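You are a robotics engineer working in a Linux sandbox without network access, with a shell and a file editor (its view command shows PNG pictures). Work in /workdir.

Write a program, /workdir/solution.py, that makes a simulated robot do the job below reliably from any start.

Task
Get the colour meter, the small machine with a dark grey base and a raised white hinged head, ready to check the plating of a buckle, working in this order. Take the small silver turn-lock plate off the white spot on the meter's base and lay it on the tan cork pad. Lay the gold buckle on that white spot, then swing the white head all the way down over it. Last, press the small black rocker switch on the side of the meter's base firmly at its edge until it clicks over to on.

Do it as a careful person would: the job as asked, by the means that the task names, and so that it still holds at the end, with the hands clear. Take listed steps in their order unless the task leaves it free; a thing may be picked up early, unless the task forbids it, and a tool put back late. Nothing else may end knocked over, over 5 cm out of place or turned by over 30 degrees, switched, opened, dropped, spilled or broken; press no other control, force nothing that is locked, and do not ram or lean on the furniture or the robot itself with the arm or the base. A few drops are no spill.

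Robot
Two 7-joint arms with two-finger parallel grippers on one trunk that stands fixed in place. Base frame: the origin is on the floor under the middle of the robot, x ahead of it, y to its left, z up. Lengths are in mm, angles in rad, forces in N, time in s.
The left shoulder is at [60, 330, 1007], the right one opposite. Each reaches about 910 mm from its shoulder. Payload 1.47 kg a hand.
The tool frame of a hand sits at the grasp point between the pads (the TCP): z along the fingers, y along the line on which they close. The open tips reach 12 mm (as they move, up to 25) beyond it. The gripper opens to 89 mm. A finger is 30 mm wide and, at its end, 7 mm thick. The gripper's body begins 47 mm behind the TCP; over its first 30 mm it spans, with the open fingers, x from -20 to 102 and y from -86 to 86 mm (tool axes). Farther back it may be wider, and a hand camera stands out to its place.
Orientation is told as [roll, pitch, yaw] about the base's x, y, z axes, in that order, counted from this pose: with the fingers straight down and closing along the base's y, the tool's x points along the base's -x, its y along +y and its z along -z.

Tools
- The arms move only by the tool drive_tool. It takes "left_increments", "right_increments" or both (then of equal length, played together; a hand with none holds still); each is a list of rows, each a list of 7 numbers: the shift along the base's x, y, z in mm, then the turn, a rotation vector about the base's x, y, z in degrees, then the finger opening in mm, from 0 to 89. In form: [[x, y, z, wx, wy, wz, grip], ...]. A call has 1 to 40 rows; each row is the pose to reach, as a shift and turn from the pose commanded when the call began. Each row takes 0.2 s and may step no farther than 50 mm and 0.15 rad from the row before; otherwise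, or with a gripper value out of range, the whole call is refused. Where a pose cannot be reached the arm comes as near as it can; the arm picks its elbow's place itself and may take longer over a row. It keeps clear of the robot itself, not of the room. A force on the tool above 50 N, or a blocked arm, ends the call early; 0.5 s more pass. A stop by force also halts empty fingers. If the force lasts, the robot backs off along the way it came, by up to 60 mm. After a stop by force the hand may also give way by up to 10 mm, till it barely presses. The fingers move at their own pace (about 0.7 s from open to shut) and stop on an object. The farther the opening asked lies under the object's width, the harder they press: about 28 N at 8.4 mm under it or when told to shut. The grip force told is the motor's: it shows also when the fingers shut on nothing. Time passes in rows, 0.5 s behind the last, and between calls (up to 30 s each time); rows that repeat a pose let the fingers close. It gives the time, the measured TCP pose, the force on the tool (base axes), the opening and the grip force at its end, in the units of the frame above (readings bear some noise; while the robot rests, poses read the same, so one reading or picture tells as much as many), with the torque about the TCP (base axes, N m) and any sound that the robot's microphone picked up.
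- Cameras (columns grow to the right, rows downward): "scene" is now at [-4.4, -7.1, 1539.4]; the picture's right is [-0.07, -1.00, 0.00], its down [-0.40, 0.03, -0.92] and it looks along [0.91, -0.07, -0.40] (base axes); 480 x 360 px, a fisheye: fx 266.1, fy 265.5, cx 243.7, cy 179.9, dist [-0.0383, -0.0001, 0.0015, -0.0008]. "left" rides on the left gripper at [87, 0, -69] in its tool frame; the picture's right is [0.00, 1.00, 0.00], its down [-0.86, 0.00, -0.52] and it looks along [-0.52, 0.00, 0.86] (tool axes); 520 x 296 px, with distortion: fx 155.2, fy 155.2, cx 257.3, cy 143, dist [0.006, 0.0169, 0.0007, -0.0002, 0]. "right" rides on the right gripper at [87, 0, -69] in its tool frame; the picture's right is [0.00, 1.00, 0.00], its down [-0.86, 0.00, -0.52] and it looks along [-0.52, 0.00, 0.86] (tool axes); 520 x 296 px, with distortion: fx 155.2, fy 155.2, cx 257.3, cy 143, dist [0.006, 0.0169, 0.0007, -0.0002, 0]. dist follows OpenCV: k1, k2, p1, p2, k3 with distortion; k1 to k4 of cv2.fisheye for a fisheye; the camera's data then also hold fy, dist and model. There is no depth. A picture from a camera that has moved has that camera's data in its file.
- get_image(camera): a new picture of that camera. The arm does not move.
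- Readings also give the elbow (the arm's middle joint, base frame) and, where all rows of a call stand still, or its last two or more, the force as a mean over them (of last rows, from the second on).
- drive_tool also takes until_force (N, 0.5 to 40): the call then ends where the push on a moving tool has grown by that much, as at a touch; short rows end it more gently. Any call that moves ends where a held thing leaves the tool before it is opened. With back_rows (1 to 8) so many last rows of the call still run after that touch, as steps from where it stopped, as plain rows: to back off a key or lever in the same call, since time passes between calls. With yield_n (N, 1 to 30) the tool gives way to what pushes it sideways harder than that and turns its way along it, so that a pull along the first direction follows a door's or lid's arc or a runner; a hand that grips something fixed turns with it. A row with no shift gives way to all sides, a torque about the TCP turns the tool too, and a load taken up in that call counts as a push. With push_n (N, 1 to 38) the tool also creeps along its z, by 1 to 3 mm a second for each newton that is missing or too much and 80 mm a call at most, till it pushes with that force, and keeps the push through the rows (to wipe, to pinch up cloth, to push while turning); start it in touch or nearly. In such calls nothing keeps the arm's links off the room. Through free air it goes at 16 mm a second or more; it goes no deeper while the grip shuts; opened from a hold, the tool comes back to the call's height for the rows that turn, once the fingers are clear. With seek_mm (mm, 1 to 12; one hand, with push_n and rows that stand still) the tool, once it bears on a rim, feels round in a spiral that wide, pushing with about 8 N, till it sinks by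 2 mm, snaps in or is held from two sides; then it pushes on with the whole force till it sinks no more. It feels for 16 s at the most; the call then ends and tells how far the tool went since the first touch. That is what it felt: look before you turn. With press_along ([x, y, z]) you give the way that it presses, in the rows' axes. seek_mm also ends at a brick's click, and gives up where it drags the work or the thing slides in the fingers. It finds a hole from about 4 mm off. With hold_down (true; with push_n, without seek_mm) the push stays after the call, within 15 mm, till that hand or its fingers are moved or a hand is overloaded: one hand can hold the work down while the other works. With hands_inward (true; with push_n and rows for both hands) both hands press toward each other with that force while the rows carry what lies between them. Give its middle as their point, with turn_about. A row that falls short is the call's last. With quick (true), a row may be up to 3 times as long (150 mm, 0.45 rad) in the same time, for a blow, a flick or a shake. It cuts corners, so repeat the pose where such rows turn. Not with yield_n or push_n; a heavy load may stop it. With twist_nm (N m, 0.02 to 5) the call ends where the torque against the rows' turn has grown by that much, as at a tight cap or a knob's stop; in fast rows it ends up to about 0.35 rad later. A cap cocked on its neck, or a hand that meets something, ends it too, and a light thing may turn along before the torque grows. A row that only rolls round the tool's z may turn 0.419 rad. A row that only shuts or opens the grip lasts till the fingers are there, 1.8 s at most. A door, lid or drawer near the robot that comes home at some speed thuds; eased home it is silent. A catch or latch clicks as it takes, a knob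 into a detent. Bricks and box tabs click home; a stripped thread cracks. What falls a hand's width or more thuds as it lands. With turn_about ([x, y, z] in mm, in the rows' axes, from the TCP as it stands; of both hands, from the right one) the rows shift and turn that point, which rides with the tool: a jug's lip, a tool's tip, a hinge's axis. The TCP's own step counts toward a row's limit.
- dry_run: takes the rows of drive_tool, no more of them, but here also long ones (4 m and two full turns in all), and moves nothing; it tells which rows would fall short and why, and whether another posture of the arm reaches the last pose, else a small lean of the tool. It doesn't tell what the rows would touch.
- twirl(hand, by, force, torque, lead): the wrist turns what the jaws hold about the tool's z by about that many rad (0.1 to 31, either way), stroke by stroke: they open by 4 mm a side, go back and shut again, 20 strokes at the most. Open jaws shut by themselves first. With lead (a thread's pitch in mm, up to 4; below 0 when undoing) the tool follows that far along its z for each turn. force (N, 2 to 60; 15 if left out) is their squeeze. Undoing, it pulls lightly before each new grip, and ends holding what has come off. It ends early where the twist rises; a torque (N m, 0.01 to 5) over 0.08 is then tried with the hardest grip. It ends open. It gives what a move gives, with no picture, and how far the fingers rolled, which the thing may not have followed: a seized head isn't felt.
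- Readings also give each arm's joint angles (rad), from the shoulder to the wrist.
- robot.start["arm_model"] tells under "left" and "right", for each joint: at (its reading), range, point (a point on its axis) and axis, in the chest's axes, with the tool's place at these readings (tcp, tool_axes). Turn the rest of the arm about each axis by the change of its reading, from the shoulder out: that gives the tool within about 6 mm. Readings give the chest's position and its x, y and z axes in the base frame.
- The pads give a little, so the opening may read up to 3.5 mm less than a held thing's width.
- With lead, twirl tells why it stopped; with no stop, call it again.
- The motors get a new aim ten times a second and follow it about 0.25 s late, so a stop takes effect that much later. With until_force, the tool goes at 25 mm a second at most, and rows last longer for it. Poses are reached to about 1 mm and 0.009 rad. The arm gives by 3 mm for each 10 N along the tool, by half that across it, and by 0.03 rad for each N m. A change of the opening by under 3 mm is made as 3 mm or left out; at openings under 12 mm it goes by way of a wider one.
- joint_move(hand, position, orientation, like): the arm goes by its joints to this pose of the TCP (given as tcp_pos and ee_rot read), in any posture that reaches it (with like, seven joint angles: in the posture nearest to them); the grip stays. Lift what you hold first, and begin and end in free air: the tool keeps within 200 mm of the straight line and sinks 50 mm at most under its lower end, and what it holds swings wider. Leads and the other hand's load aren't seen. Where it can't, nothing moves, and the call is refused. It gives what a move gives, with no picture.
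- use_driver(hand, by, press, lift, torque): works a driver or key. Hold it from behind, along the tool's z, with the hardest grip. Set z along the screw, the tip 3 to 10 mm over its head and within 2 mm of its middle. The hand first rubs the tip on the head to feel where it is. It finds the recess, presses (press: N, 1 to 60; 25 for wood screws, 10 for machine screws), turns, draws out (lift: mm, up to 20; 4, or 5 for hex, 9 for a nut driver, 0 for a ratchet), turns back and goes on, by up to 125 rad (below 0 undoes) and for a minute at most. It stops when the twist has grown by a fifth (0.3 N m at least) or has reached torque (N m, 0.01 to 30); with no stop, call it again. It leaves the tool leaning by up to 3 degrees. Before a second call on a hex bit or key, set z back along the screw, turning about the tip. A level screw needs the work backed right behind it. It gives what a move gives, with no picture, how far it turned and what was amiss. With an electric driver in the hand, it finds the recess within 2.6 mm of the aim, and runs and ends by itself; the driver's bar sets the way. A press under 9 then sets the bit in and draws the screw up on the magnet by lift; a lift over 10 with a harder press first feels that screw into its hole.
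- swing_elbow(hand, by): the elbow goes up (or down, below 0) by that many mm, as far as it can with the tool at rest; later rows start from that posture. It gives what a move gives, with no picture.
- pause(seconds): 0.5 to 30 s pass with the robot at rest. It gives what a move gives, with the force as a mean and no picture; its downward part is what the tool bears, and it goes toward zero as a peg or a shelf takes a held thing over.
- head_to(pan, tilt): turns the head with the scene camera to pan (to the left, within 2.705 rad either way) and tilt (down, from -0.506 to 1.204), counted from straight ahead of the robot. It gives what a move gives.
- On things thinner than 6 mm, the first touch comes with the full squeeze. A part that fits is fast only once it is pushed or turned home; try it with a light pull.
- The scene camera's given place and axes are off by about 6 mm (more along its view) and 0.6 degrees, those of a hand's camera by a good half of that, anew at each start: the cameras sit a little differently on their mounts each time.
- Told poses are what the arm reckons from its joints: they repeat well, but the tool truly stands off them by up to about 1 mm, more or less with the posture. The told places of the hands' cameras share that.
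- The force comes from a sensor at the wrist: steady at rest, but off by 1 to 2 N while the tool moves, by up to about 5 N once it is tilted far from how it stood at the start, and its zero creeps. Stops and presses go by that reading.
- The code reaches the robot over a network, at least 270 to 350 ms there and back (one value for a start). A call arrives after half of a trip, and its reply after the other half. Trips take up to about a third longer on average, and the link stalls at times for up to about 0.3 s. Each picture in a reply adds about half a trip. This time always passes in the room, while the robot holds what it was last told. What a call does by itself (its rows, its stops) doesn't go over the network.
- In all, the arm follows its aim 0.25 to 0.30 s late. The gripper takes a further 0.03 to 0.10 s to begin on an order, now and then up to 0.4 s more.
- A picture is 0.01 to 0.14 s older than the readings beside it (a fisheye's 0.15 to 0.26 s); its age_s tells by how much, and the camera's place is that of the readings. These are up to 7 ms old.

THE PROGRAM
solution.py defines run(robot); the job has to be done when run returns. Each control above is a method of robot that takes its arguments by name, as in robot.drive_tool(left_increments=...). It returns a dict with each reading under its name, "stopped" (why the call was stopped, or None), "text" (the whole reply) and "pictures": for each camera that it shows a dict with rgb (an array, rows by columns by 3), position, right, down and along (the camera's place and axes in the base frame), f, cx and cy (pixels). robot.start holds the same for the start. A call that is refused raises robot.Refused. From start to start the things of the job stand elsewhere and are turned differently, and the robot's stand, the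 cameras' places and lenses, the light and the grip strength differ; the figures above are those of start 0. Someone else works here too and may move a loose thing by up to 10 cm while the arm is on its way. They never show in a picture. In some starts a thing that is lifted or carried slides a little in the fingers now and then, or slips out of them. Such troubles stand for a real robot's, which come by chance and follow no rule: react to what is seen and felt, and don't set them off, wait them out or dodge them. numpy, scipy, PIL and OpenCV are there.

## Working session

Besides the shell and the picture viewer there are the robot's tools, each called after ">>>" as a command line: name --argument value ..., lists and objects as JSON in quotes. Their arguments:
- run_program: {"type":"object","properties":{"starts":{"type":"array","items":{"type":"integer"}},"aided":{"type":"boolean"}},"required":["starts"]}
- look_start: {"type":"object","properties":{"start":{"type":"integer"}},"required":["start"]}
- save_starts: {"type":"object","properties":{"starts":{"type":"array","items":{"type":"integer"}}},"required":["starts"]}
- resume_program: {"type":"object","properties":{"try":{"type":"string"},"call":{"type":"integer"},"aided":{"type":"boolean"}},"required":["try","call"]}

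Start 0 reads:
time: 0.0
left_tcp_pos: [296.1, 122.7, 1348.0]
left_ee_rot: [-0.002, 0.0, 0.002]
left_ft_force: [0.0, 0.0, 0.0]
left_moment: [0.0, 0.0, 0.0]
left_width: 88.7
left_gripper_force: 0.0
left_joint angles: [0.538, -0.024, 0.173, 0.827, 0.007, 2.337, -2.424]
left_elbow: [94.1, 299.0, 1301.0]
right_tcp_pos: [300.6, -112.4, 1348.4]
right_ee_rot: [0.002, -0.002, -0.003]
right_ft_force: [0.0, 0.0, 0.0]
right_moment: [0.0, 0.0, 0.0]
right_width: 88.7
right_gripper_force: 0.0
right_joint angles: [0.845, 0.024, -0.113, 0.764, 0.003, 2.351, -2.405]
right_elbow: [104.1, -290.0, 1299.1]
chest position: [-0.1, -0.0, 1006.8]
chest axes: [[1.0, -0.0002, 0.0], [0.0002, 1.0, 0.0], [0.0, 0.0, 1.0]]
head pan, tilt: [-0.073, 0.412]
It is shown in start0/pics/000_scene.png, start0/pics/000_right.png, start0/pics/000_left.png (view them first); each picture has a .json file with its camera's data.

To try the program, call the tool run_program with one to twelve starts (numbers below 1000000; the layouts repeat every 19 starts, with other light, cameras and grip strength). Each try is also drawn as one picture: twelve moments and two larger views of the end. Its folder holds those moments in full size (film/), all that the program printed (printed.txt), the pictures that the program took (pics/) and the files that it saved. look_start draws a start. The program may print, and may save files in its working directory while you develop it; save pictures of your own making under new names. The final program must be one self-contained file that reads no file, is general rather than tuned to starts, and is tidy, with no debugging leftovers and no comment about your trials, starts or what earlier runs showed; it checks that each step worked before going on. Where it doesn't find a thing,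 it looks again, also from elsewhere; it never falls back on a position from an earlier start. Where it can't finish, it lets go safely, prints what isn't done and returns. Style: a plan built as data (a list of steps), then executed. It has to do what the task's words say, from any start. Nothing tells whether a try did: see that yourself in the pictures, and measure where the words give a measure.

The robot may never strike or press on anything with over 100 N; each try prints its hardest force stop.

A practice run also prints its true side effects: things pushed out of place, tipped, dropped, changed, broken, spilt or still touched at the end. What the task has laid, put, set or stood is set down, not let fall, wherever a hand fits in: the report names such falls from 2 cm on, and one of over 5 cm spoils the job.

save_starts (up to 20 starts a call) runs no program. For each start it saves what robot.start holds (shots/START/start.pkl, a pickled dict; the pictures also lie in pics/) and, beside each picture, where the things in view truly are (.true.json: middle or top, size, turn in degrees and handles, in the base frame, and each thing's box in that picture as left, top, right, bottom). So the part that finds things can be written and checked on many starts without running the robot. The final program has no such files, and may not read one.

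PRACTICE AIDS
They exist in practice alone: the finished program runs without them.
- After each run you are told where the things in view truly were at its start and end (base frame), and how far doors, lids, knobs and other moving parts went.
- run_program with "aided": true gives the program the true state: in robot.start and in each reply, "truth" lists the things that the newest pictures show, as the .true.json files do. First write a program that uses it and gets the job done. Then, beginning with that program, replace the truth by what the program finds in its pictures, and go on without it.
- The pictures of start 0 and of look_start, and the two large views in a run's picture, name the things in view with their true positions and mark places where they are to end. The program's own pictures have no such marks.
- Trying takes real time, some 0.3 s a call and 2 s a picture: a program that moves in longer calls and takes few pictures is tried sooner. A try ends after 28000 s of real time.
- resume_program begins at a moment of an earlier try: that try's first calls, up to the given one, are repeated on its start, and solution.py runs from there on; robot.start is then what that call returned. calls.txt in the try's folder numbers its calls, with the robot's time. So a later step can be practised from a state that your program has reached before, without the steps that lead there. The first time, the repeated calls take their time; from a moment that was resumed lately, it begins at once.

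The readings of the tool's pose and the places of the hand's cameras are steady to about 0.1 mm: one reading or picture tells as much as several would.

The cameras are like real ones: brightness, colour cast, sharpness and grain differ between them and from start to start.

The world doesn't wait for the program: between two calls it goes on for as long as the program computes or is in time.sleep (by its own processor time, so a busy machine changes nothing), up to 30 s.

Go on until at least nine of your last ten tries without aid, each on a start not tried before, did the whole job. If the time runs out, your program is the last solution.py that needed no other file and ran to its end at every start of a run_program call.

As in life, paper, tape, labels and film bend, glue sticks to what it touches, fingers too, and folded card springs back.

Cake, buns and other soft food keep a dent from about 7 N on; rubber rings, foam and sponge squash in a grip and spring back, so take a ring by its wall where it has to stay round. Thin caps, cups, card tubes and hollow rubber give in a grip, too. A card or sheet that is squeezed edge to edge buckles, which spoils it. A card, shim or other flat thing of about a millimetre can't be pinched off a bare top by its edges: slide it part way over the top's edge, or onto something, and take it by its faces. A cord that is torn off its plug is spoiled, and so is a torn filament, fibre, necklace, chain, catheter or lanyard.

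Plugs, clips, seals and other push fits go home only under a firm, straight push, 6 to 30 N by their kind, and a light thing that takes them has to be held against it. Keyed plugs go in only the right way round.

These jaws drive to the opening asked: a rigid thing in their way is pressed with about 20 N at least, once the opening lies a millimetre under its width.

```bash
cd /workdir; ls -laR . | head -50; cat start0/pics/*.json; nproc; free -g; python3 -c "import cv2, scipy, numpy; print(cv2.__version__, scipy.__version__, numpy.__version__)"
```

```text
.:
total 16
drwxr-xr-x  4 agent agent 4096 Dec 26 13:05 .
drwxr-xr-x 22 root  root  4096 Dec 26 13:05 ..
drwxr-xr-x  2 agent agent 4096 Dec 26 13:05 pics
drwxr-xr-x  3 agent agent 4096 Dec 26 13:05 start0

./pics:
total 8
drwxr-xr-x 2 agent agent 4096 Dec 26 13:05 .
drwxr-xr-x 4 agent agent 4096 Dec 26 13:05 ..

./start0:
total 12
drwxr-xr-x 3 agent agent 4096 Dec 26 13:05 .
drwxr-xr-x 4 agent agent 4096 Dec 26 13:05 ..
drwxr-xr-x 2 agent agent 4096 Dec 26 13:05 pics

./start0/pics:
total 740
drwxr-xr-x 2 agent agent   4096 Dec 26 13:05 .
drwxr-xr-x 3 agent agent   4096 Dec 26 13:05 ..
-rw-r--r-- 1 agent agent    271 Jan  1  1970 000_left.json
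-rw-r--r-- 1 agent agent 259001 Jan  1  1970 000_left.png
-rw-r--r-- 1 agent agent    272 Jan  1  1970 000_right.json
-rw-r--r-- 1 agent agent 206040 Jan  1  1970 000_right.png
-rw-r--r-- 1 agent agent    271 Jan  1  1970 000_scene.json
-rw-r--r-- 1 agent agent 263832 Jan  1  1970 000_scene.png
{"position": [209.6, 122.4, 1417.5], "right": [-0.0032, 1.0, -0.0015], "down": [0.8561, 0.0035, 0.5168], "along": [0.5168, 0.0003, -0.8561], "f": 155.2, "cx": 257.3, "cy": 143.0, "fy": 155.2, "dist": [0.006, 0.0169, 0.0007, -0.0002, 0], "model": "radial", "age_s": 0.019}{"position": [214.4, -111.8, 1417.9], "right": [0.0021, 1.0, 0.0007], "down": [0.8551, -0.0021, 0.5184], "along": [0.5184, -0.0005, -0.8551], "f": 155.2, "cx": 257.3, "cy": 143.0, "fy": 155.2, "dist": [0.006, 0.0169, 0.0007, -0.0002, 0], "model": "radial", "age_s": 0.035}{"position": [-4.4, -7.1, 1539.4], "right": [-0.0731, -0.9973, 0.0], "down": [-0.3999, 0.0293, -0.9161], "along": [0.9136, -0.067, -0.401], "f": 266.1, "cx": 243.7, "cy": 179.9, "fy": 265.5, "dist": [-0.0383, -0.0001, 0.0015, -0.0008], "model": "fisheye", "age_s": 0.184}2
               total        used        free      shared  buff/cache   available
Mem:               3           0           3           0           0           3
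Swap:              0           0           0
4.12.0 1.16.1 2.3.5
```

View /workdir/start0/pics/000_scene.png

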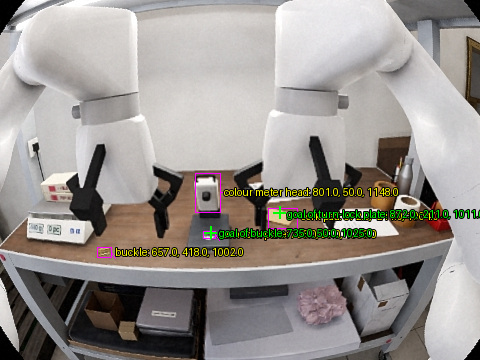

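View /workdir/start0/pics/000_right.png

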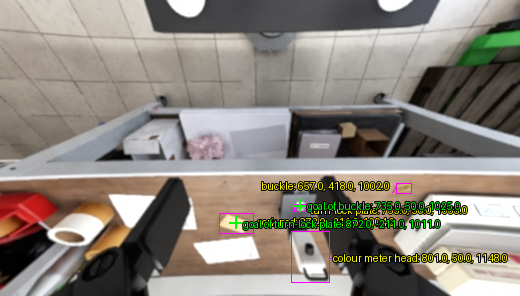

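View /workdir/start0/pics/000_left.png

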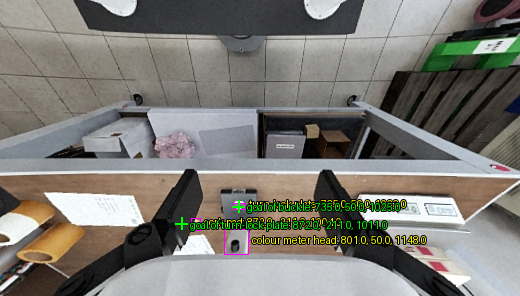

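>>> save_starts --starts '[0,1,2,3,4,5,6,7,8,9,10,11,12,13,14,15,16,17,18]'

```text
shots/0: start.pkl, pics/000_scene.true.json, pics/000_right.true.json, pics/000_left.true.json
shots/1: start.pkl, pics/000_scene.true.json, pics/000_right.true.json, pics/000_left.true.json
shots/2: start.pkl, pics/000_scene.true.json, pics/000_right.true.json, pics/000_left.true.json
shots/3: start.pkl, pics/000_scene.true.json, pics/000_right.true.json, pics/000_left.true.json
shots/4: start.pkl, pics/000_scene.true.json, pics/000_right.true.json, pics/000_left.true.json
shots/5: start.pkl, pics/000_scene.true.json, pics/000_right.true.json, pics/000_left.true.json
shots/6: start.pkl, pics/000_scene.true.json, pics/000_right.true.json, pics/000_left.true.json
shots/7: start.pkl, pics/000_scene.true.json, pics/000_right.true.json, pics/000_left.true.json
shots/8: start.pkl, pics/000_scene.true.json, pics/000_right.true.json, pics/000_left.true.json
shots/9: start.pkl, pics/000_scene.true.json, pics/000_right.true.json, pics/000_left.true.json
shots/10: start.pkl, pics/000_scene.true.json, pics/000_right.true.json, pics/000_left.true.json
shots/11: start.pkl, pics/000_scene.true.json, pics/000_right.true.json, pics/000_left.true.json
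shots/12: start.pkl, pics/000_scene.true.json, pics/000_right.true.json, pics/000_left.true.json
shots/13: start.pkl, pics/000_scene.true.json, pics/000_right.true.json, pics/000_left.true.json
shots/14: start.pkl, pics/000_scene.true.json, pics/000_right.true.json, pics/000_left.true.json
shots/15: start.pkl, pics/000_scene.true.json, pics/000_right.true.json, pics/000_left.true.json
shots/16: start.pkl, pics/000_scene.true.json, pics/000_right.true.json, pics/000_left.true.json
shots/17: start.pkl, pics/000_scene.true.json, pics/000_right.true.json, pics/000_left.true.json
shots/18: start.pkl, pics/000_scene.true.json, pics/000_right.true.json, pics/000_left.true.json
```

>>> look_start --start 1

```text
time: 0.0
left_tcp_pos: [300.9, 109.9, 1347.9]
left_ee_rot: [0.0, 0.0, 0.0]
left_ft_force: [0.0, 0.0, 0.0]
left_moment: [0.0, 0.0, 0.0]
left_width: 88.8
left_gripper_force: 0.1
left_joint angles: [0.559, 0.037, 0.195, 0.749, -0.01, 2.356, -2.395]
left_elbow: [107.0, 288.0, 1297.9]
right_tcp_pos: [291.0, -133.7, 1347.9]
right_ee_rot: [0.002, 0.0, -0.001]
right_ft_force: [0.0, 0.0, 0.0]
right_moment: [0.0, 0.0, 0.0]
right_width: 88.8
right_gripper_force: 0.0
right_joint angles: [0.585, -0.072, 0.101, 0.885, 0.012, 2.328, -2.445]
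right_elbow: [83.1, -307.9, 1302.9]
chest position: [0.1, -0.1, 1007.1]
chest axes: [[1.0, 0.0, 0.0], [0.0, 1.0, 0.0], [0.0, 0.0, 1.0]]
head pan, tilt: [0.157, 0.801]
pictures: runs/002_start1/pics/000_scene.png, runs/002_start1/pics/000_right.png, runs/002_start1/pics/000_left.png
```

```bash
cd /workdir; cat shots/0/pics/000_scene.true.json; echo; cat shots/0/pics/000_right.true.json; echo; python3 -c "
import pickle
d=pickle.load(open('shots/0/start.pkl','rb'))
for k,v in d.items():
    if k=='pictures':
        for c,p in v.items(): print(c,{a:(b if a!='rgb' else b.shape) for a,b in p.items()})
    else: print(k,repr(v))
"
```

```text
{"time_s": 0.0, "things": [{"name": "turn-lock plate", "centre": [735.0, 50.0, 1033.0], "size": [42.0, 28.0, 17.0], "yaw": -90.0, "tilt": 0, "foot_top_z": [1025.0, 1042.0], "box": [203, 231, 215, 238]}, {"name": "cork pad", "centre": [872.0, -211.0, 1004.0], "size": [120.0, 90.0, 8.0], "yaw": 59.0, "tilt": 0, "foot_top_z": [1000.0, 1008.0], "box": [268, 208, 297, 228]}, {"name": "buckle", "centre": [657.0, 418.0, 1002.0], "size": [45.0, 37.0, 5.0], "yaw": -70.0, "tilt": 0, "foot_top_z": [1000.0, 1005.0], "box": [97, 247, 111, 257]}, {"name": "colour meter stage", "top": [735.0, 50.0, 1025.0], "size": [100.0, 120.0], "yaw": 180.0}, {"name": "colour meter head", "centre": [801.0, 50.0, 1148.0], "handles": [[750.0, 50.0, 1236.0]], "moves": "turns", "axis": [0.0, 1.0, 0.0], "pivot": [840.0, 50.0, 1080.0], "now": 64.5, "shut_open": [0.0, 65.0], "box": [195, 173, 220, 212]}]}
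{"time_s": 0.0, "things": [{"name": "turn-lock plate", "centre": [735.0, 50.0, 1033.0], "size": [42.0, 28.0, 17.0], "yaw": -90.0, "tilt": 0, "foot_top_z": [1025.0, 1042.0], "box": [294, 204, 306, 211]}, {"name": "cork pad", "centre": [872.0, -211.0, 1004.0], "size": [120.0, 90.0, 8.0], "yaw": 59.0, "tilt": 0, "foot_top_z": [1000.0, 1008.0], "box": [219, 213, 253, 233]}, {"name": "buckle", "centre": [657.0, 418.0, 1002.0], "size": [45.0, 37.0, 5.0], "yaw": -70.0, "tilt": 0, "foot_top_z": [1000.0, 1005.0], "box": [396, 183, 411, 193]}, {"name": "colour meter stage", "top": [735.0, 50.0, 1025.0], "size": [100.0, 120.0], "yaw": 180.0}, {"name": "colour meter head", "centre": [801.0, 50.0, 1148.0], "handles": [[750.0, 50.0, 1236.0]], "moves": "turns", "axis": [0.0, 1.0, 0.0], "pivot": [840.0, 50.0, 1080.0], "now": 64.5, "shut_open": [0.0, 65.0], "box": [291, 231, 329, 282]}]}
stopped None
text 'time: 0.0\nleft_tcp_pos: [296.1, 122.7, 1348.0]\nleft_ee_rot: [-0.002, 0.0, 0.002]\nleft_ft_force: [0.0, 0.0, 0.0]\nleft_moment: [0.0, 0.0, 0.0]\nleft_width: 88.7\nleft_gripper_force: 0.0\nleft_joint angles: [0.538, -0.024, 0.173, 0.827, 0.007, 2.337, -2.424]\nleft_elbow: [94.1, 299.0, 1301.0]\nright_tcp_pos: [300.6, -112.4, 1348.4]\nright_ee_rot: [0.002, -0.002, -0.003]\nright_ft_force: [0.0, 0.0, 0.0]\nright_moment: [0.0, 0.0, 0.0]\nright_width: 88.7\nright_gripper_force: 0.0\nright_joint angles: [0.845, 0.024, -0.113, 0.764, 0.003, 2.351, -2.405]\nright_elbow: [104.1, -290.0, 1299.1]\nchest position: [-0.1, -0.0, 1006.8]\nchest axes: [[1.0, -0.0002, 0.0], [0.0002, 1.0, 0.0], [0.0, 0.0, 1.0]]\nhead pan, tilt: [-0.073, 0.412]'
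time 0.0
left_tcp_pos [296.1, 122.7, 1348.0]
left_ee_rot [-0.002, 0.0, 0.002]
left_ft_force [0.0, 0.0, 0.0]
left_moment [0.0, 0.0, 0.0]
left_width 88.7
left_gripper_force 0.0
left_joint angles [0.538, -0.024, 0.173, 0.827, 0.007, 2.337, -2.424]
left_elbow [94.1, 299.0, 1301.0]
right_tcp_pos [300.6, -112.4, 1348.4]
right_ee_rot [0.002, -0.002, -0.003]
right_ft_force [0.0, 0.0, 0.0]
right_moment [0.0, 0.0, 0.0]
right_width 88.7
right_gripper_force 0.0
right_joint angles [0.845, 0.024, -0.113, 0.764, 0.003, 2.351, -2.405]
right_elbow [104.1, -290.0, 1299.1]
chest position [-0.1, -0.0, 1006.8]
chest axes [[1.0, -0.0002, 0.0], [0.0002, 1.0, 0.0], [0.0, 0.0, 1.0]]
head pan, tilt [-0.073, 0.412]
scene {'position': array([  -4.4,   -7.1, 1539.4]), 'right': array([-0.0731, -0.9973,  0.    ]), 'down': array([-0.3999,  0.0293, -0.9161]), 'along': array([ 0.9136, -0.067 , -0.401 ]), 'f': 266.1, 'cx': 243.7, 'cy': 179.9, 'fy': 265.5, 'dist': array([-0.0383, -0.0001,  0.0015, -0.0008]), 'model': 'fisheye', 'age_s': 0.184, 'rgb': (360, 480, 3)}
right {'position': array([ 214.4, -111.8, 1417.9]), 'right': array([2.1e-03, 1.0e+00, 7.0e-04]), 'down': array([ 0.8551, -0.0021,  0.5184]), 'along': array([ 5.184e-01, -5.000e-04, -8.551e-01]), 'f': 155.2, 'cx': 257.3, 'cy': 143.0, 'fy': 155.2, 'dist': array([ 0.006 ,  0.0169,  0.0007, -0.0002,  0.    ]), 'model': 'radial', 'age_s': 0.035, 'rgb': (296, 520, 3)}
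left {'position': array([ 209.6,  122.4, 1417.5]), 'right': array([-0.0032,  1.    , -0.0015]), 'down': array([0.8561, 0.0035, 0.5168]), 'along': array([ 5.168e-01,  3.000e-04, -8.561e-01]), 'f': 155.2, 'cx': 257.3, 'cy': 143.0, 'fy': 155.2, 'dist': array([ 0.006 ,  0.0169,  0.0007, -0.0002,  0.    ]), 'model': 'radial', 'age_s': 0.019, 'rgb': (296, 520, 3)}
arm_model {'left': {'at': [0.53791, -0.02478, 0.17244, 0.82798, 0.00733, 2.33717, -2.42391], 'range': [[-3.05433, 3.05433], [-2.02458, 2.05949], [-3.05433, 3.05433], [-0.05236, 3.15905], [-3.05433, 3.05433], [-1.65806, 3.10669], [-3.05433, 3.05433]], 'point': [[60.0, 330.0, 0.0], [60.0, 330.0, 0.0], [53.8, 333.7, 292.9], [93.5, 299.5, 294.2], [238.9, 172.9, 587.7], [238.9, 172.9, 587.7], [296.2, 122.9, 490.8]], 'axis': [[0.0, 0.0, -1.0], [0.5124, 0.8588, 0.0], [0.0213, -0.0127, -0.9997], [0.6521, 0.7581, 0.0043], [-0.5438, 0.4717, -0.6941], [0.656, 0.7548, -0.0011], [0.0, 0.0014, 1.0]], 'slides': [False, False, False, False, False, False, False], 'tcp': [296.2, 122.7, 341.0], 'tool_axes': [[-1.0, -0.0022, 0.0], [-0.0022, 1.0, -0.0014], [0.0, -0.0014, -1.0]]}, 'right': {'at': [0.84422, 0.02374, -0.11345, 0.76515, 0.00297, 2.35078, -2.40541], 'range': [[-3.05433, 3.05433], [-2.02458, 2.05949], [-3.05433, 3.05433], [-0.05236, 3.15905], [-3.05433, 3.05433], [-1.65806, 3.10669], [-3.05433, 3.05433]], 'point': [[60.0, -330.0, 0.0], [60.0, -330.0, 0.0], [64.6, -324.8, 292.9], [103.7, -289.8, 291.7], [243.5, -163.4, 588.0], [243.5, -163.4, 588.0], [300.1, -112.5, 491.2]], 'axis': [[0.0, 0.0, 1.0], [-0.7475, 0.6643, 0.0], [0.0158, 0.0178, 0.9997], [-0.6675, 0.7446, -0.0027], [0.5271, 0.475, 0.7047], [-0.6691, 0.7432, -0.0005], [0.0019, 0.001, -1.0]], 'slides': [False, False, False, False, False, False, False], 'tcp': [300.4,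 -112.3, 341.4], 'tool_axes': [[-1.0, 0.0032, -0.0019], [0.0032, 1.0, 0.001], [0.0019, 0.001, -1.0]]}}
```

```bash
cd /workdir; python3 -c "
import cv2,numpy as np
ims=[cv2.imread(f'shots/{i}/pics/000_scene.png') for i in range(19)]
ims.append(ims[0]*0)
for k in range(2):
    s=ims[k*10:k*10+10]+[ims[0]*0]*2
    cv2.imwrite(f'pics/m{k}.png',np.vstack([np.hstack(s[r*4:r*4+4]) for r in range(3)]))
"
```

```text
(no output)
```

View /workdir/pics/m0.png

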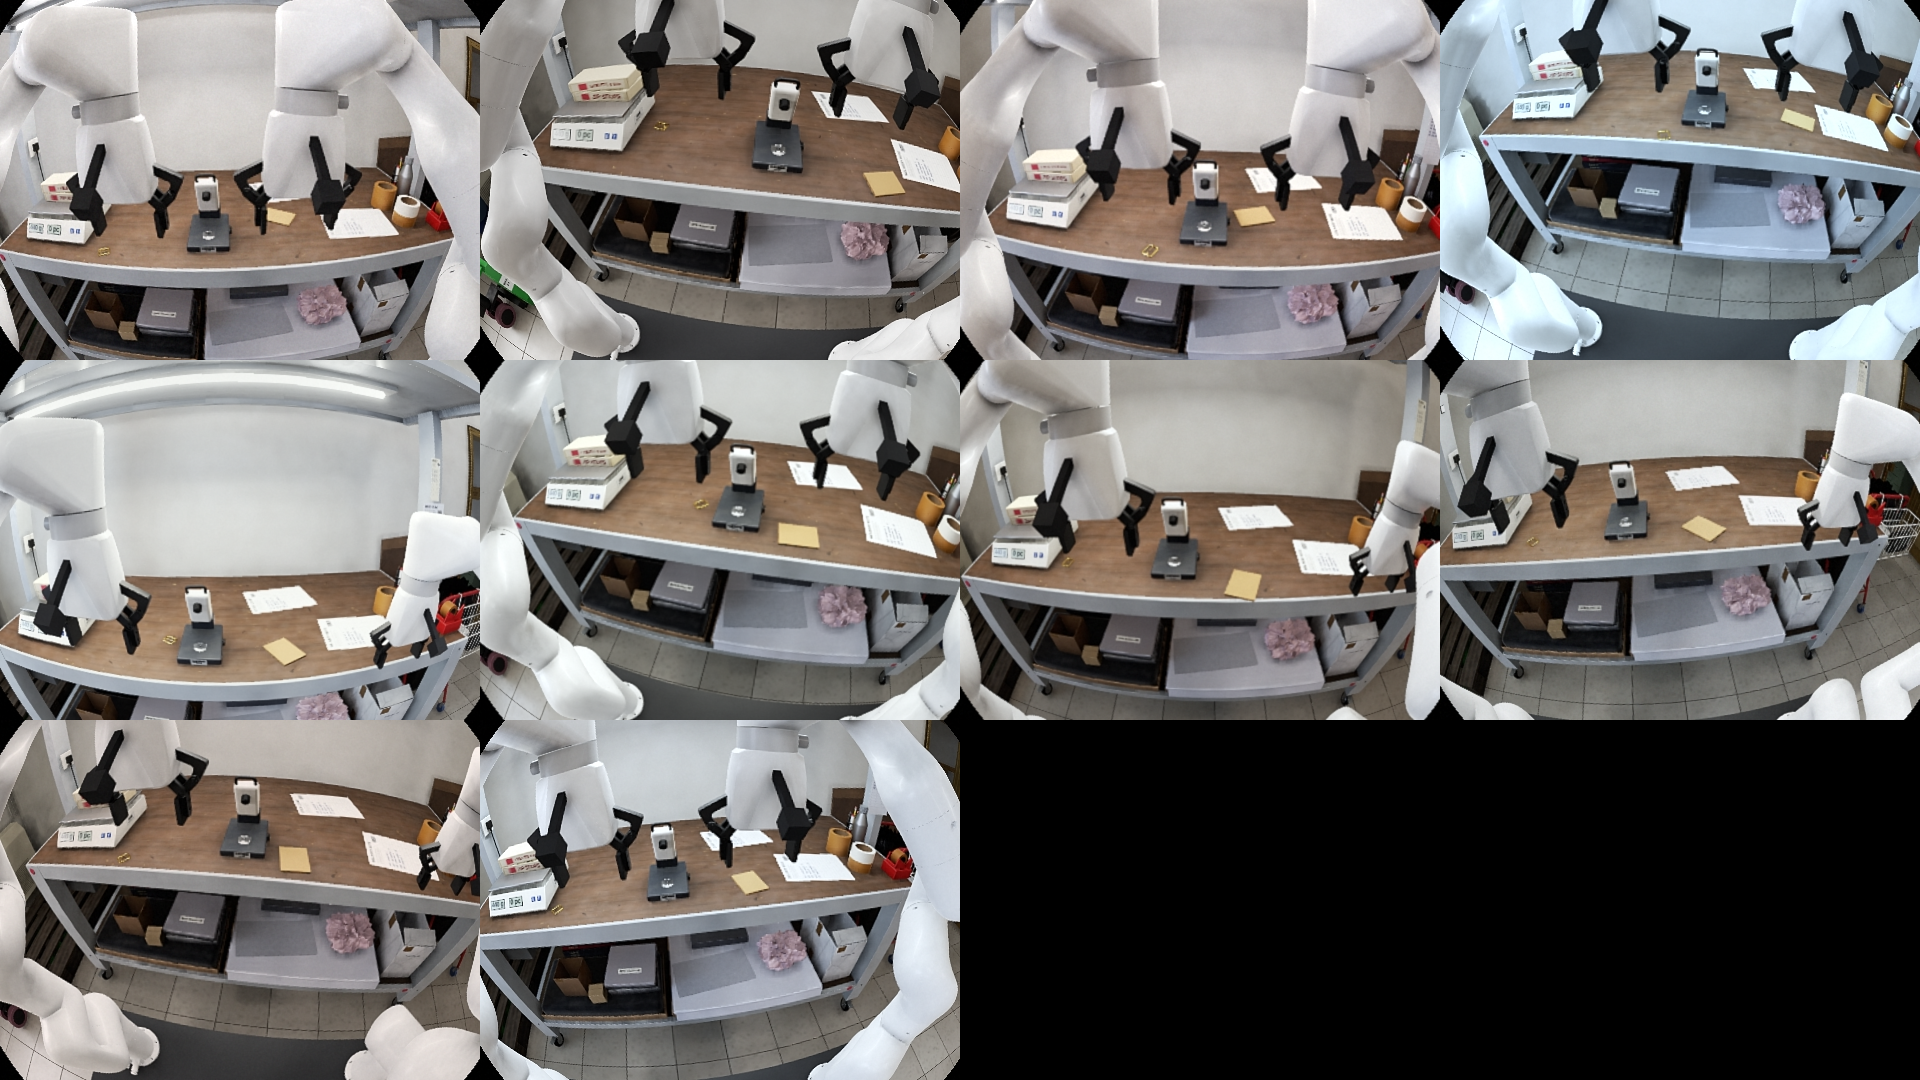

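View /workdir/pics/m1.png

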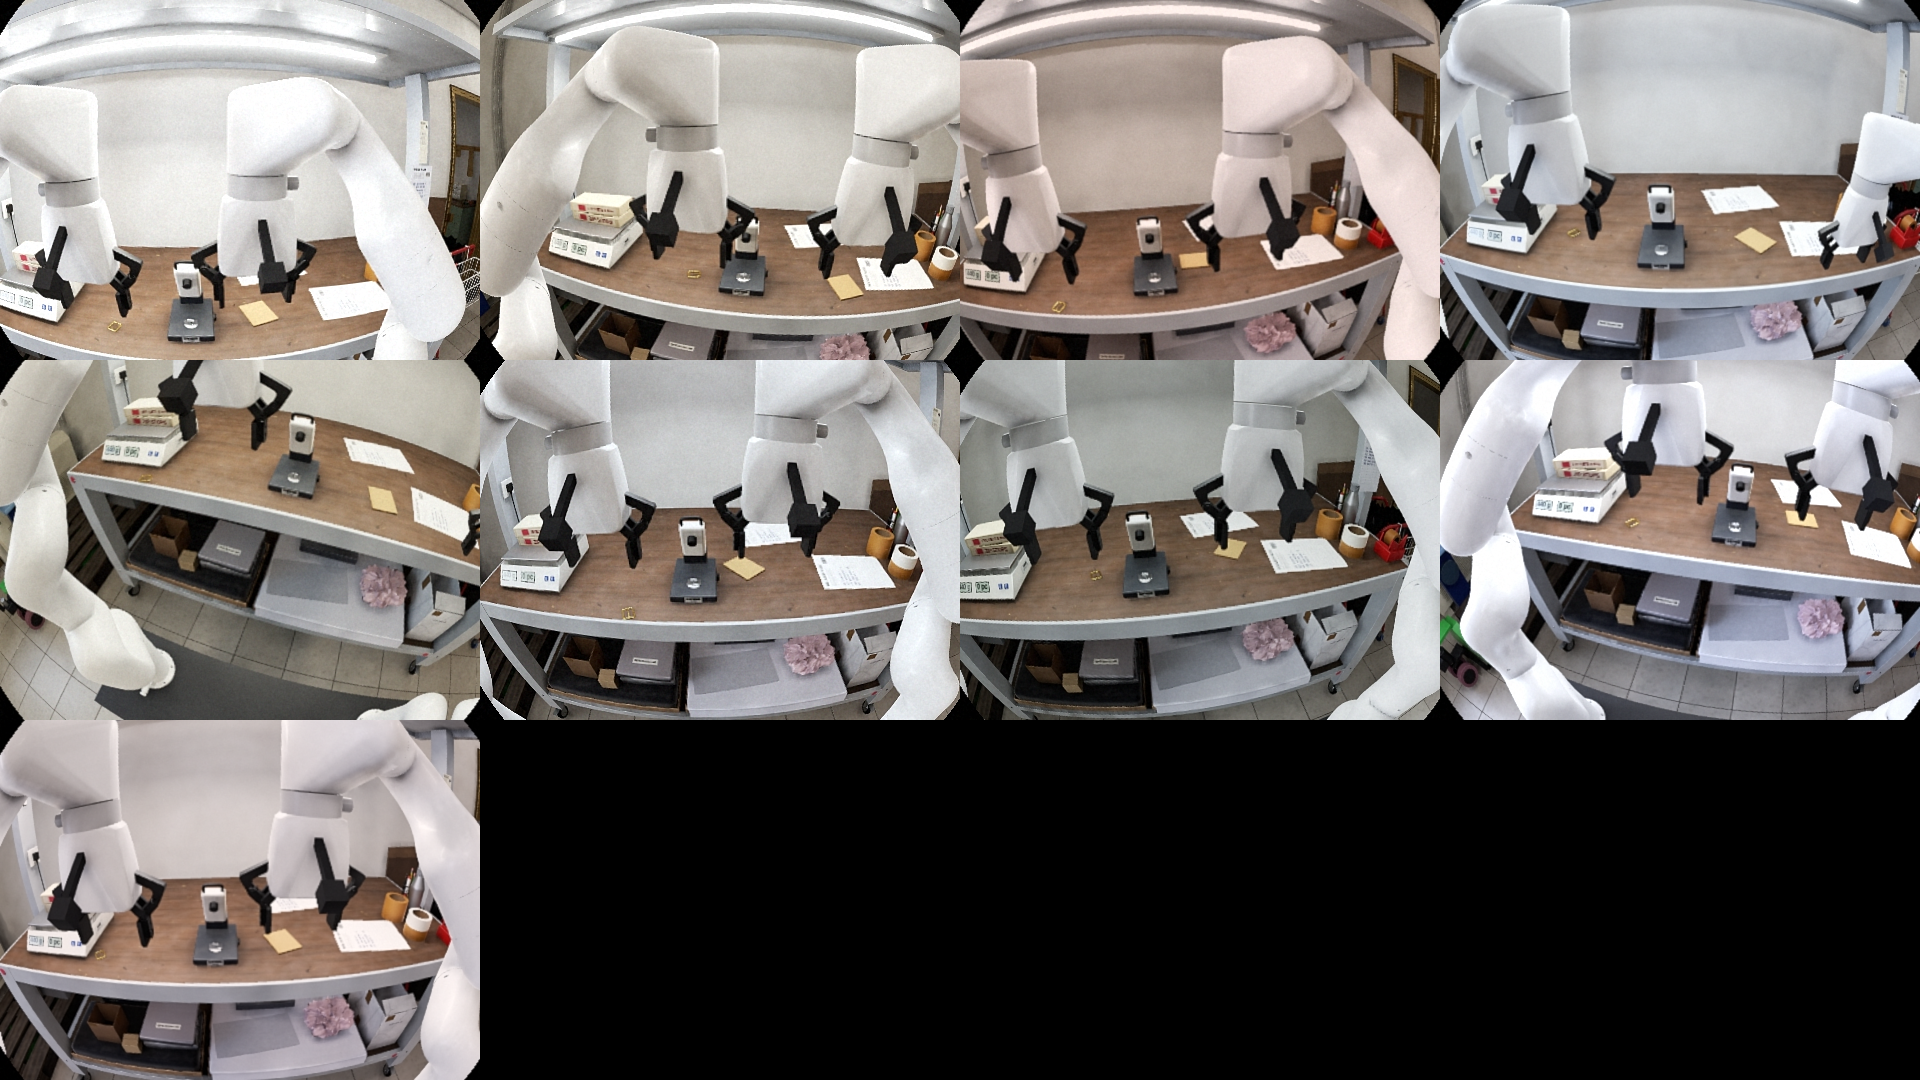

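```bash
cd /workdir; python3 -c "
import json,pickle
for i in range(19):
    T={}
    for c in ['scene','left','right']:
        for t in json.load(open(f'shots/{i}/pics/000_{c}.true.json'))['things']:
            T[t['name']]=t
    d=pickle.load(open(f'shots/{i}/start.pkl','rb'))
    print('==',i,d['head pan, tilt'],d['left_tcp_pos'],d['right_tcp_pos'],d['chest position'])
    for n,t in T.items():
        print('   ',n,{k:v for k,v in t.items() if k not in('name','box','tilt','moves','shut_open')})
"
```

```text
== 0 [-0.073, 0.412] [296.1, 122.7, 1348.0] [300.6, -112.4, 1348.4] [-0.1, -0.0, 1006.8]
    turn-lock plate {'centre': [735.0, 50.0, 1033.0], 'size': [42.0, 28.0, 17.0], 'yaw': -90.0, 'foot_top_z': [1025.0, 1042.0]}
    cork pad {'centre': [872.0, -211.0, 1004.0], 'size': [120.0, 90.0, 8.0], 'yaw': 59.0, 'foot_top_z': [1000.0, 1008.0]}
    buckle {'centre': [657.0, 418.0, 1002.0], 'size': [45.0, 37.0, 5.0], 'yaw': -70.0, 'foot_top_z': [1000.0, 1005.0]}
    colour meter stage {'top': [735.0, 50.0, 1025.0], 'size': [100.0, 120.0], 'yaw': 180.0}
    colour meter head {'centre': [801.0, 50.0, 1148.0], 'handles': [[750.0, 50.0, 1236.0]], 'axis': [0.0, 1.0, 0.0], 'pivot': [840.0, 50.0, 1080.0], 'now': 64.5}
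== 1 [0.157, 0.801] [300.9, 109.9, 1347.9] [291.0, -133.7, 1347.9] [0.1, -0.1, 1007.1]
    turn-lock plate {'centre': [585.0, -50.0, 1033.0], 'size': [42.0, 28.0, 17.0], 'yaw': -90.0, 'foot_top_z': [1025.0, 1042.0]}
    cork pad {'centre': [520.0, -382.0, 1004.0], 'size': [120.0, 90.0, 8.0], 'yaw': 103.0, 'foot_top_z': [1000.0, 1008.0]}
    buckle {'centre': [683.0, 333.0, 1002.0], 'size': [45.0, 37.0, 5.0], 'yaw': 75.0, 'foot_top_z': [1000.0, 1005.0]}
    colour meter stage {'top': [585.0, -50.0, 1025.0], 'size': [100.0, 120.0], 'yaw': -180.0}
    colour meter head {'centre': [651.0, -50.0, 1148.0], 'handles': [[600.0, -50.0, 1236.0]], 'axis': [0.0, 1.0, 0.0], 'pivot': [690.0, -50.0, 1080.0], 'now': 64.5}
== 2 [0.077, 0.49] [297.9, 118.3, 1348.2] [293.7, -127.1, 1348.0] [0.1, 0.0, 1007.0]
    turn-lock plate {'centre': [635.0, 50.0, 1033.0], 'size': [42.0, 28.0, 17.0], 'yaw': -90.0, 'foot_top_z': [1025.0, 1042.0]}
    cork pad {'centre': [723.0, -112.0, 1004.0], 'size': [120.0, 90.0, 8.0], 'yaw': 105.0, 'foot_top_z': [1000.0, 1008.0]}
    buckle {'centre': [533.0, 200.0, 1002.0], 'size': [45.0, 37.0, 5.0], 'yaw': -23.0, 'foot_top_z': [1000.0, 1005.0]}
    colour meter stage {'top': [635.0, 50.0, 1025.0], 'size': [100.0, 120.0], 'yaw': 180.0}
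    colour meter head {'centre': [701.0, 50.0, 1148.0], 'handles': [[650.0, 50.0, 1236.0]], 'axis': [0.0, 1.0, 0.0], 'pivot': [740.0, 50.0, 1080.0], 'now': 64.5}
== 3 [0.126, 0.827] [291.1, 135.2, 1347.8] [296.5, -120.1, 1348.0] [-0.0, 0.1, 1007.0]
    turn-lock plate {'centre': [735.0, 50.0, 1033.0], 'size': [42.0, 28.0, 17.0], 'yaw': -90.0, 'foot_top_z': [1025.0, 1042.0]}
    cork pad {'centre': [772.0, -286.0, 1004.0], 'size': [120.0, 90.0, 8.0], 'yaw': 69.0, 'foot_top_z': [1000.0, 1008.0]}
    buckle {'centre': [611.0, 164.0, 1002.0], 'size': [45.0, 37.0, 5.0], 'yaw': -163.0, 'foot_top_z': [1000.0, 1005.0]}
    colour meter stage {'top': [735.0, 50.0, 1025.0], 'size': [100.0, 120.0], 'yaw': -180.0}
    colour meter head {'centre': [801.0, 50.0, 1148.0], 'handles': [[750.0, 50.0, 1236.0]], 'axis': [0.0, 1.0, 0.0], 'pivot': [840.0, 50.0, 1080.0], 'now': 64.5}
== 4 [-0.051, 0.257] [266.5, 177.6, 1348.3] [327.1, -330.3, 1229.5] [0.0, -0.0, 1007.0]
    turn-lock plate {'centre': [685.0, 100.0, 1033.0], 'size': [42.0, 28.0, 17.0], 'yaw': -90.0, 'foot_top_z': [1025.0, 1042.0]}
    cork pad {'centre': [675.0, -172.0, 1004.0], 'size': [120.0, 90.0, 8.0], 'yaw': -152.0, 'foot_top_z': [1000.0, 1008.0]}
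    buckle {'centre': [750.0, 217.0, 1002.0], 'size': [45.0, 37.0, 5.0], 'yaw': -119.0, 'foot_top_z': [1000.0, 1005.0]}
    colour meter stage {'top': [685.0, 100.0, 1025.0], 'size': [100.0, 120.0], 'yaw': -180.0}
    colour meter head {'centre': [751.0, 100.0, 1148.0], 'handles': [[700.0, 100.0, 1236.0]], 'axis': [0.0, 1.0, 0.0], 'pivot': [790.0, 100.0, 1080.0], 'now': 64.5}
== 5 [0.204, 0.754] [280.8, 154.1, 1348.0] [304.7, -98.7, 1347.6] [0.1, 0.1, 1007.0]
    turn-lock plate {'centre': [635.0, 100.0, 1033.0], 'size': [42.0, 28.0, 17.0], 'yaw': -90.0, 'foot_top_z': [1025.0, 1042.0]}
    cork pad {'centre': [581.0, -88.0, 1004.0], 'size': [120.0, 90.0, 8.0], 'yaw': -89.0, 'foot_top_z': [1000.0, 1008.0]}
    buckle {'centre': [680.0, 232.0, 1002.0], 'size': [45.0, 37.0, 5.0], 'yaw': 136.0, 'foot_top_z': [1000.0, 1005.0]}
    colour meter stage {'top': [635.0, 100.0, 1025.0], 'size': [100.0, 120.0], 'yaw': 180.0}
    colour meter head {'centre': [701.0, 100.0, 1148.0], 'handles': [[650.0, 100.0, 1236.0]], 'axis': [0.0, 1.0, 0.0], 'pivot': [740.0, 100.0, 1080.0], 'now': 64.5}
== 6 [0.017, 0.555] [283.5, 147.8, 1348.8] [327.2, -330.1, 1229.8] [0.2, -0.1, 1006.8]
    turn-lock plate {'centre': [685.0, 100.0, 1033.0], 'size': [42.0, 28.0, 17.0], 'yaw': -90.0, 'foot_top_z': [1025.0, 1042.0]}
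    cork pad {'centre': [599.0, -115.0, 1004.0], 'size': [120.0, 90.0, 8.0], 'yaw': -18.0, 'foot_top_z': [1000.0, 1008.0]}
    buckle {'centre': [684.0, 497.0, 1002.0], 'size': [45.0, 37.0, 5.0], 'yaw': -10.0, 'foot_top_z': [1000.0, 1005.0]}
    colour meter stage {'top': [685.0, 100.0, 1025.0], 'size': [100.0, 120.0], 'yaw': -180.0}
    colour meter head {'centre': [751.0, 100.0, 1148.0], 'handles': [[700.0, 100.0, 1236.0]], 'axis': [0.0, 1.0, 0.0], 'pivot': [790.0, 100.0, 1080.0], 'now': 64.5}
== 7 [-0.101, 0.66] [275.8, 163.1, 1348.1] [326.9, -330.1, 1229.4] [-0.0, -0.1, 1007.2]
    turn-lock plate {'centre': [735.0, 100.0, 1033.0], 'size': [42.0, 28.0, 17.0], 'yaw': -90.0, 'foot_top_z': [1025.0, 1042.0]}
    cork pad {'centre': [699.0, -157.0, 1004.0], 'size': [120.0, 90.0, 8.0], 'yaw': -138.0, 'foot_top_z': [1000.0, 1008.0]}
    buckle {'centre': [695.0, 449.0, 1002.0], 'size': [45.0, 37.0, 5.0], 'yaw': 53.0, 'foot_top_z': [1000.0, 1005.0]}
    colour meter stage {'top': [735.0, 100.0, 1025.0], 'size': [100.0, 120.0], 'yaw': -180.0}
    colour meter head {'centre': [801.0, 100.0, 1148.0], 'handles': [[750.0, 100.0, 1236.0]], 'axis': [0.0, 1.0, 0.0], 'pivot': [840.0, 100.0, 1080.0], 'now': 64.5}
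== 8 [0.127, 0.819] [267.8, 176.0, 1347.9] [327.4, -329.9, 1229.3] [0.1, 0.0, 1007.1]
    turn-lock plate {'centre': [685.0, 100.0, 1033.0], 'size': [42.0, 28.0, 17.0], 'yaw': -90.0, 'foot_top_z': [1025.0, 1042.0]}
    cork pad {'centre': [632.0, -61.0, 1004.0], 'size': [120.0, 90.0, 8.0], 'yaw': -176.0, 'foot_top_z': [1000.0, 1008.0]}
    buckle {'centre': [584.0, 499.0, 1002.0], 'size': [45.0, 37.0, 5.0], 'yaw': 135.0, 'foot_top_z': [1000.0, 1005.0]}
    colour meter stage {'top': [685.0, 100.0, 1025.0], 'size': [100.0, 120.0], 'yaw': -180.0}
    colour meter head {'centre': [751.0, 100.0, 1148.0], 'handles': [[700.0, 100.0, 1236.0]], 'axis': [0.0, 1.0, 0.0], 'pivot': [790.0, 100.0, 1080.0], 'now': 64.5}
== 9 [-0.171, 0.661] [295.2, 124.7, 1348.2] [298.2, -116.8, 1348.1] [0.2, -0.1, 1006.7]
    turn-lock plate {'centre': [735.0, 50.0, 1033.0], 'size': [42.0, 28.0, 17.0], 'yaw': -90.0, 'foot_top_z': [1025.0, 1042.0]}
    cork pad {'centre': [719.0, -233.0, 1004.0], 'size': [120.0, 90.0, 8.0], 'yaw': 13.0, 'foot_top_z': [1000.0, 1008.0]}
    buckle {'centre': [687.0, 468.0, 1002.0], 'size': [45.0, 37.0, 5.0], 'yaw': -43.0, 'foot_top_z': [1000.0, 1005.0]}
    colour meter stage {'top': [735.0, 50.0, 1025.0], 'size': [100.0, 120.0], 'yaw': 180.0}
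    colour meter head {'centre': [801.0, 50.0, 1148.0], 'handles': [[750.0, 50.0, 1236.0]], 'axis': [0.0, 1.0, 0.0], 'pivot': [840.0, 50.0, 1080.0], 'now': 64.5}
== 10 [-0.134, 0.154] [282.3, 151.9, 1349.2] [309.3, -82.1, 1347.1] [0.0, -0.1, 1006.9]
    turn-lock plate {'centre': [635.0, 50.0, 1033.0], 'size': [42.0, 28.0, 17.0], 'yaw': -90.0, 'foot_top_z': [1025.0, 1042.0]}
    cork pad {'centre': [697.0, -169.0, 1004.0], 'size': [120.0, 90.0, 8.0], 'yaw': 16.0, 'foot_top_z': [1000.0, 1008.0]}
    buckle {'centre': [622.0, 302.0, 1002.0], 'size': [45.0, 37.0, 5.0], 'yaw': -19.0, 'foot_top_z': [1000.0, 1005.0]}
    colour meter stage {'top': [635.0, 50.0, 1025.0], 'size': [100.0, 120.0], 'yaw': 180.0}
    colour meter head {'centre': [701.0, 50.0, 1148.0], 'handles': [[650.0, 50.0, 1236.0]], 'axis': [0.0, 1.0, 0.0], 'pivot': [740.0, 50.0, 1080.0], 'now': 64.5}
== 11 [0.155, 0.283] [302.6, 104.8, 1347.8] [291.9, -132.5, 1348.5] [0.2, 0.0, 1006.9]
    turn-lock plate {'centre': [685.0, 50.0, 1033.0], 'size': [42.0, 28.0, 17.0], 'yaw': -90.0, 'foot_top_z': [1025.0, 1042.0]}
    cork pad {'centre': [676.0, -293.0, 1004.0], 'size': [120.0, 90.0, 8.0], 'yaw': -166.0, 'foot_top_z': [1000.0, 1008.0]}
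    buckle {'centre': [701.0, 217.0, 1002.0], 'size': [45.0, 37.0, 5.0], 'yaw': -70.0, 'foot_top_z': [1000.0, 1005.0]}
    colour meter stage {'top': [685.0, 50.0, 1025.0], 'size': [100.0, 120.0], 'yaw': -180.0}
    colour meter head {'centre': [751.0, 50.0, 1148.0], 'handles': [[700.0, 50.0, 1236.0]], 'axis': [0.0, 1.0, 0.0], 'pivot': [790.0, 50.0, 1080.0], 'now': 64.5}
== 12 [-0.213, 0.288] [280.9, 155.2, 1348.4] [285.3, -146.1, 1348.2] [-0.1, -0.1, 1007.1]
    turn-lock plate {'centre': [685.0, 0.0, 1033.0], 'size': [42.0, 28.0, 17.0], 'yaw': -90.0, 'foot_top_z': [1025.0, 1042.0]}
    cork pad {'centre': [790.0, -159.0, 1004.0], 'size': [120.0, 90.0, 8.0], 'yaw': -92.0, 'foot_top_z': [1000.0, 1008.0]}
    buckle {'centre': [575.0, 315.0, 1002.0], 'size': [45.0, 37.0, 5.0], 'yaw': -19.0, 'foot_top_z': [1000.0, 1005.0]}
    colour meter stage {'top': [685.0, 0.0, 1025.0], 'size': [100.0, 120.0], 'yaw': 180.0}
    colour meter head {'centre': [751.0, 0.0, 1148.0], 'handles': [[700.0, 0.0, 1236.0]], 'axis': [0.0, 1.0, 0.0], 'pivot': [790.0, 0.0, 1080.0], 'now': 64.5}
== 13 [-0.01, 0.415] [278.4, 158.3, 1348.1] [326.9, -330.0, 1229.6] [-0.1, 0.0, 1006.8]
    turn-lock plate {'centre': [635.0, 50.0, 1033.0], 'size': [42.0, 28.0, 17.0], 'yaw': -90.0, 'foot_top_z': [1025.0, 1042.0]}
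    cork pad {'centre': [703.0, -264.0, 1004.0], 'size': [120.0, 90.0, 8.0], 'yaw': -143.0, 'foot_top_z': [1000.0, 1008.0]}
    buckle {'centre': [734.0, 379.0, 1002.0], 'size': [45.0, 37.0, 5.0], 'yaw': 139.0, 'foot_top_z': [1000.0, 1005.0]}
    colour meter stage {'top': [635.0, 50.0, 1025.0], 'size': [100.0, 120.0], 'yaw': -180.0}
    colour meter head {'centre': [701.0, 50.0, 1148.0], 'handles': [[650.0, 50.0, 1236.0]], 'axis': [0.0, 1.0, 0.0], 'pivot': [740.0, 50.0, 1080.0], 'now': 64.5}
== 14 [0.323, 0.834] [278.7, 158.1, 1348.3] [326.4, -330.1, 1230.0] [0.1, 0.0, 1006.7]
    turn-lock plate {'centre': [685.0, 100.0, 1033.0], 'size': [42.0, 28.0, 17.0], 'yaw': -90.0, 'foot_top_z': [1025.0, 1042.0]}
    cork pad {'centre': [716.0, -202.0, 1004.0], 'size': [120.0, 90.0, 8.0], 'yaw': 6.0, 'foot_top_z': [1000.0, 1008.0]}
    buckle {'centre': [565.0, 587.0, 1002.0], 'size': [45.0, 37.0, 5.0], 'yaw': -78.0, 'foot_top_z': [1000.0, 1005.0]}
    colour meter stage {'top': [685.0, 100.0, 1025.0], 'size': [100.0, 120.0], 'yaw': -180.0}
    colour meter head {'centre': [751.0, 100.0, 1148.0], 'handles': [[700.0, 100.0, 1236.0]], 'axis': [0.0, 1.0, 0.0], 'pivot': [790.0, 100.0, 1080.0], 'now': 64.5}
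== 15 [-0.047, 0.513] [284.7, 147.4, 1348.2] [306.5, -93.9, 1347.8] [-0.2, -0.1, 1007.0]
    turn-lock plate {'centre': [635.0, 50.0, 1033.0], 'size': [42.0, 28.0, 17.0], 'yaw': -90.0, 'foot_top_z': [1025.0, 1042.0]}
    cork pad {'centre': [744.0, -117.0, 1004.0], 'size': [120.0, 90.0, 8.0], 'yaw': 40.0, 'foot_top_z': [1000.0, 1008.0]}
    buckle {'centre': [517.0, 238.0, 1002.0], 'size': [45.0, 37.0, 5.0], 'yaw': 22.0, 'foot_top_z': [1000.0, 1005.0]}
    colour meter stage {'top': [635.0, 50.0, 1025.0], 'size': [100.0, 120.0], 'yaw': -180.0}
    colour meter head {'centre': [701.0, 50.0, 1148.0], 'handles': [[650.0, 50.0, 1236.0]], 'axis': [0.0, 1.0, 0.0], 'pivot': [740.0, 50.0, 1080.0], 'now': 64.5}
== 16 [-0.185, 0.538] [293.6, 129.5, 1348.3] [287.6, -140.9, 1347.8] [0.0, 0.0, 1007.0]
    turn-lock plate {'centre': [635.0, 50.0, 1033.0], 'size': [42.0, 28.0, 17.0], 'yaw': -90.0, 'foot_top_z': [1025.0, 1042.0]}
    cork pad {'centre': [781.0, -260.0, 1004.0], 'size': [120.0, 90.0, 8.0], 'yaw': 146.0, 'foot_top_z': [1000.0, 1008.0]}
    buckle {'centre': [698.0, 224.0, 1002.0], 'size': [45.0, 37.0, 5.0], 'yaw': 19.0, 'foot_top_z': [1000.0, 1005.0]}
    colour meter stage {'top': [635.0, 50.0, 1025.0], 'size': [100.0, 120.0], 'yaw': 180.0}
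    colour meter head {'centre': [701.0, 50.0, 1148.0], 'handles': [[650.0, 50.0, 1236.0]], 'axis': [0.0, 1.0, 0.0], 'pivot': [740.0, 50.0, 1080.0], 'now': 64.5}
== 17 [0.218, 0.684] [300.2, 111.5, 1348.0] [294.8, -125.1, 1347.8] [-0.2, -0.2, 1007.1]
    turn-lock plate {'centre': [685.0, 0.0, 1033.0], 'size': [42.0, 28.0, 17.0], 'yaw': -90.0, 'foot_top_z': [1025.0, 1042.0]}
    cork pad {'centre': [823.0, -252.0, 1004.0], 'size': [120.0, 90.0, 8.0], 'yaw': 91.0, 'foot_top_z': [1000.0, 1008.0]}
    buckle {'centre': [668.0, 346.0, 1002.0], 'size': [45.0, 37.0, 5.0], 'yaw': -35.0, 'foot_top_z': [1000.0, 1005.0]}
    colour meter stage {'top': [685.0, 0.0, 1025.0], 'size': [100.0, 120.0], 'yaw': 180.0}
    colour meter head {'centre': [751.0, 0.0, 1148.0], 'handles': [[700.0, 0.0, 1236.0]], 'axis': [0.0, 1.0, 0.0], 'pivot': [790.0, 0.0, 1080.0], 'now': 64.5}
== 18 [-0.058, 0.457] [278.1, 160.1, 1347.8] [304.1, -100.2, 1347.7] [0.2, -0.0, 1007.0]
    turn-lock plate {'centre': [685.0, 50.0, 1033.0], 'size': [42.0, 28.0, 17.0], 'yaw': -90.0, 'foot_top_z': [1025.0, 1042.0]}
    cork pad {'centre': [735.0, -176.0, 1004.0], 'size': [120.0, 90.0, 8.0], 'yaw': 19.0, 'foot_top_z': [1000.0, 1008.0]}
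    buckle {'centre': [659.0, 464.0, 1002.0], 'size': [45.0, 37.0, 5.0], 'yaw': 36.0, 'foot_top_z': [1000.0, 1005.0]}
    colour meter stage {'top': [685.0, 50.0, 1025.0], 'size': [100.0, 120.0], 'yaw': -180.0}
    colour meter head {'centre': [751.0, 50.0, 1148.0], 'handles': [[700.0, 50.0, 1236.0]], 'axis': [0.0, 1.0, 0.0], 'pivot': [790.0, 50.0, 1080.0], 'now': 64.5}
```

```bash
cd /workdir; python3 -c "
import cv2,numpy as np,json
out=[]
for i in [1,4,5,7,14,15]:
    im=cv2.imread(f'shots/{i}/pics/000_scene.png')
    t=[t for t in json.load(open(f'shots/{i}/pics/000_scene.true.json'))['things'] if 'head' in t['name']][0]
    b=t['box']; cx=(b[0]+b[2])//2; y0=b[1]-5
    out.append(cv2.resize(im[y0:y0+105,cx-40:cx+40],None,fx=5,fy=5,interpolation=cv2.INTER_CUBIC))
cv2.imwrite('pics/z.png',np.vstack([np.hstack(out[:3]),np.hstack(out[3:])]))
"
python3 -c "
import pickle
for i in [4,6]:
  d=pickle.load(open(f'/workdir/shots/{i}/start.pkl','rb'))
  print(d['text'])
"
```

```text
time: 0.0
left_tcp_pos: [266.5, 177.6, 1348.3]
left_ee_rot: [0.0, 0.0, 0.0]
left_ft_force: [0.0, 0.0, 0.0]
left_moment: [0.0, 0.0, 0.0]
left_width: 88.8
left_gripper_force: 0.2
left_joint angles: [0.812, -0.234, -0.112, 1.049, -0.035, 2.325, -2.463]
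left_elbow: [53.0, 346.0, 1304.0]
right_tcp_pos: [327.1, -330.3, 1229.5]
right_ee_rot: [0.0, 0.0, 0.0]
right_ft_force: [0.0, 0.0, 0.0]
right_moment: [0.0, 0.0, 0.0]
right_width: 88.8
right_gripper_force: 0.0
right_joint angles: [1.4, -0.84, -0.565, 1.705, -0.49, 2.133, -2.419]
right_elbow: [56.0, -519.9, 1235.9]
chest position: [0.0, -0.0, 1007.0]
chest axes: [[1.0, 0.0, 0.0], [0.0, 1.0, 0.0], [0.0, 0.0, 1.0]]
head pan, tilt: [-0.051, 0.257]
time: 0.0
left_tcp_pos: [283.5, 147.8, 1348.8]
left_ee_rot: [-0.002, -0.002, -0.002]
left_ft_force: [0.0, 0.0, 0.0]
left_moment: [0.0, 0.0, 0.0]
left_width: 88.8
left_gripper_force: 0.1
left_joint angles: [0.611, -0.126, 0.056, 0.941, 0.01, 2.323, -2.47]
left_elbow: [71.2, 319.0, 1304.0]
right_tcp_pos: [327.2, -330.1, 1229.8]
right_ee_rot: [0.0, -0.002, 0.0]
right_ft_force: [0.0, 0.0, 0.0]
right_moment: [0.0, 0.0, 0.0]
right_width: 88.8
right_gripper_force: 0.0
right_joint angles: [-0.899, -0.654, 0.443, 1.738, 0.291, 1.991, 2.728]
right_elbow: [-10.0, -205.9, 1267.9]
chest position: [0.2, -0.1, 1006.8]
chest axes: [[1.0, 0.0, 0.0], [0.0, 1.0, 0.0], [0.0, 0.0, 1.0]]
head pan, tilt: [0.017, 0.555]
```

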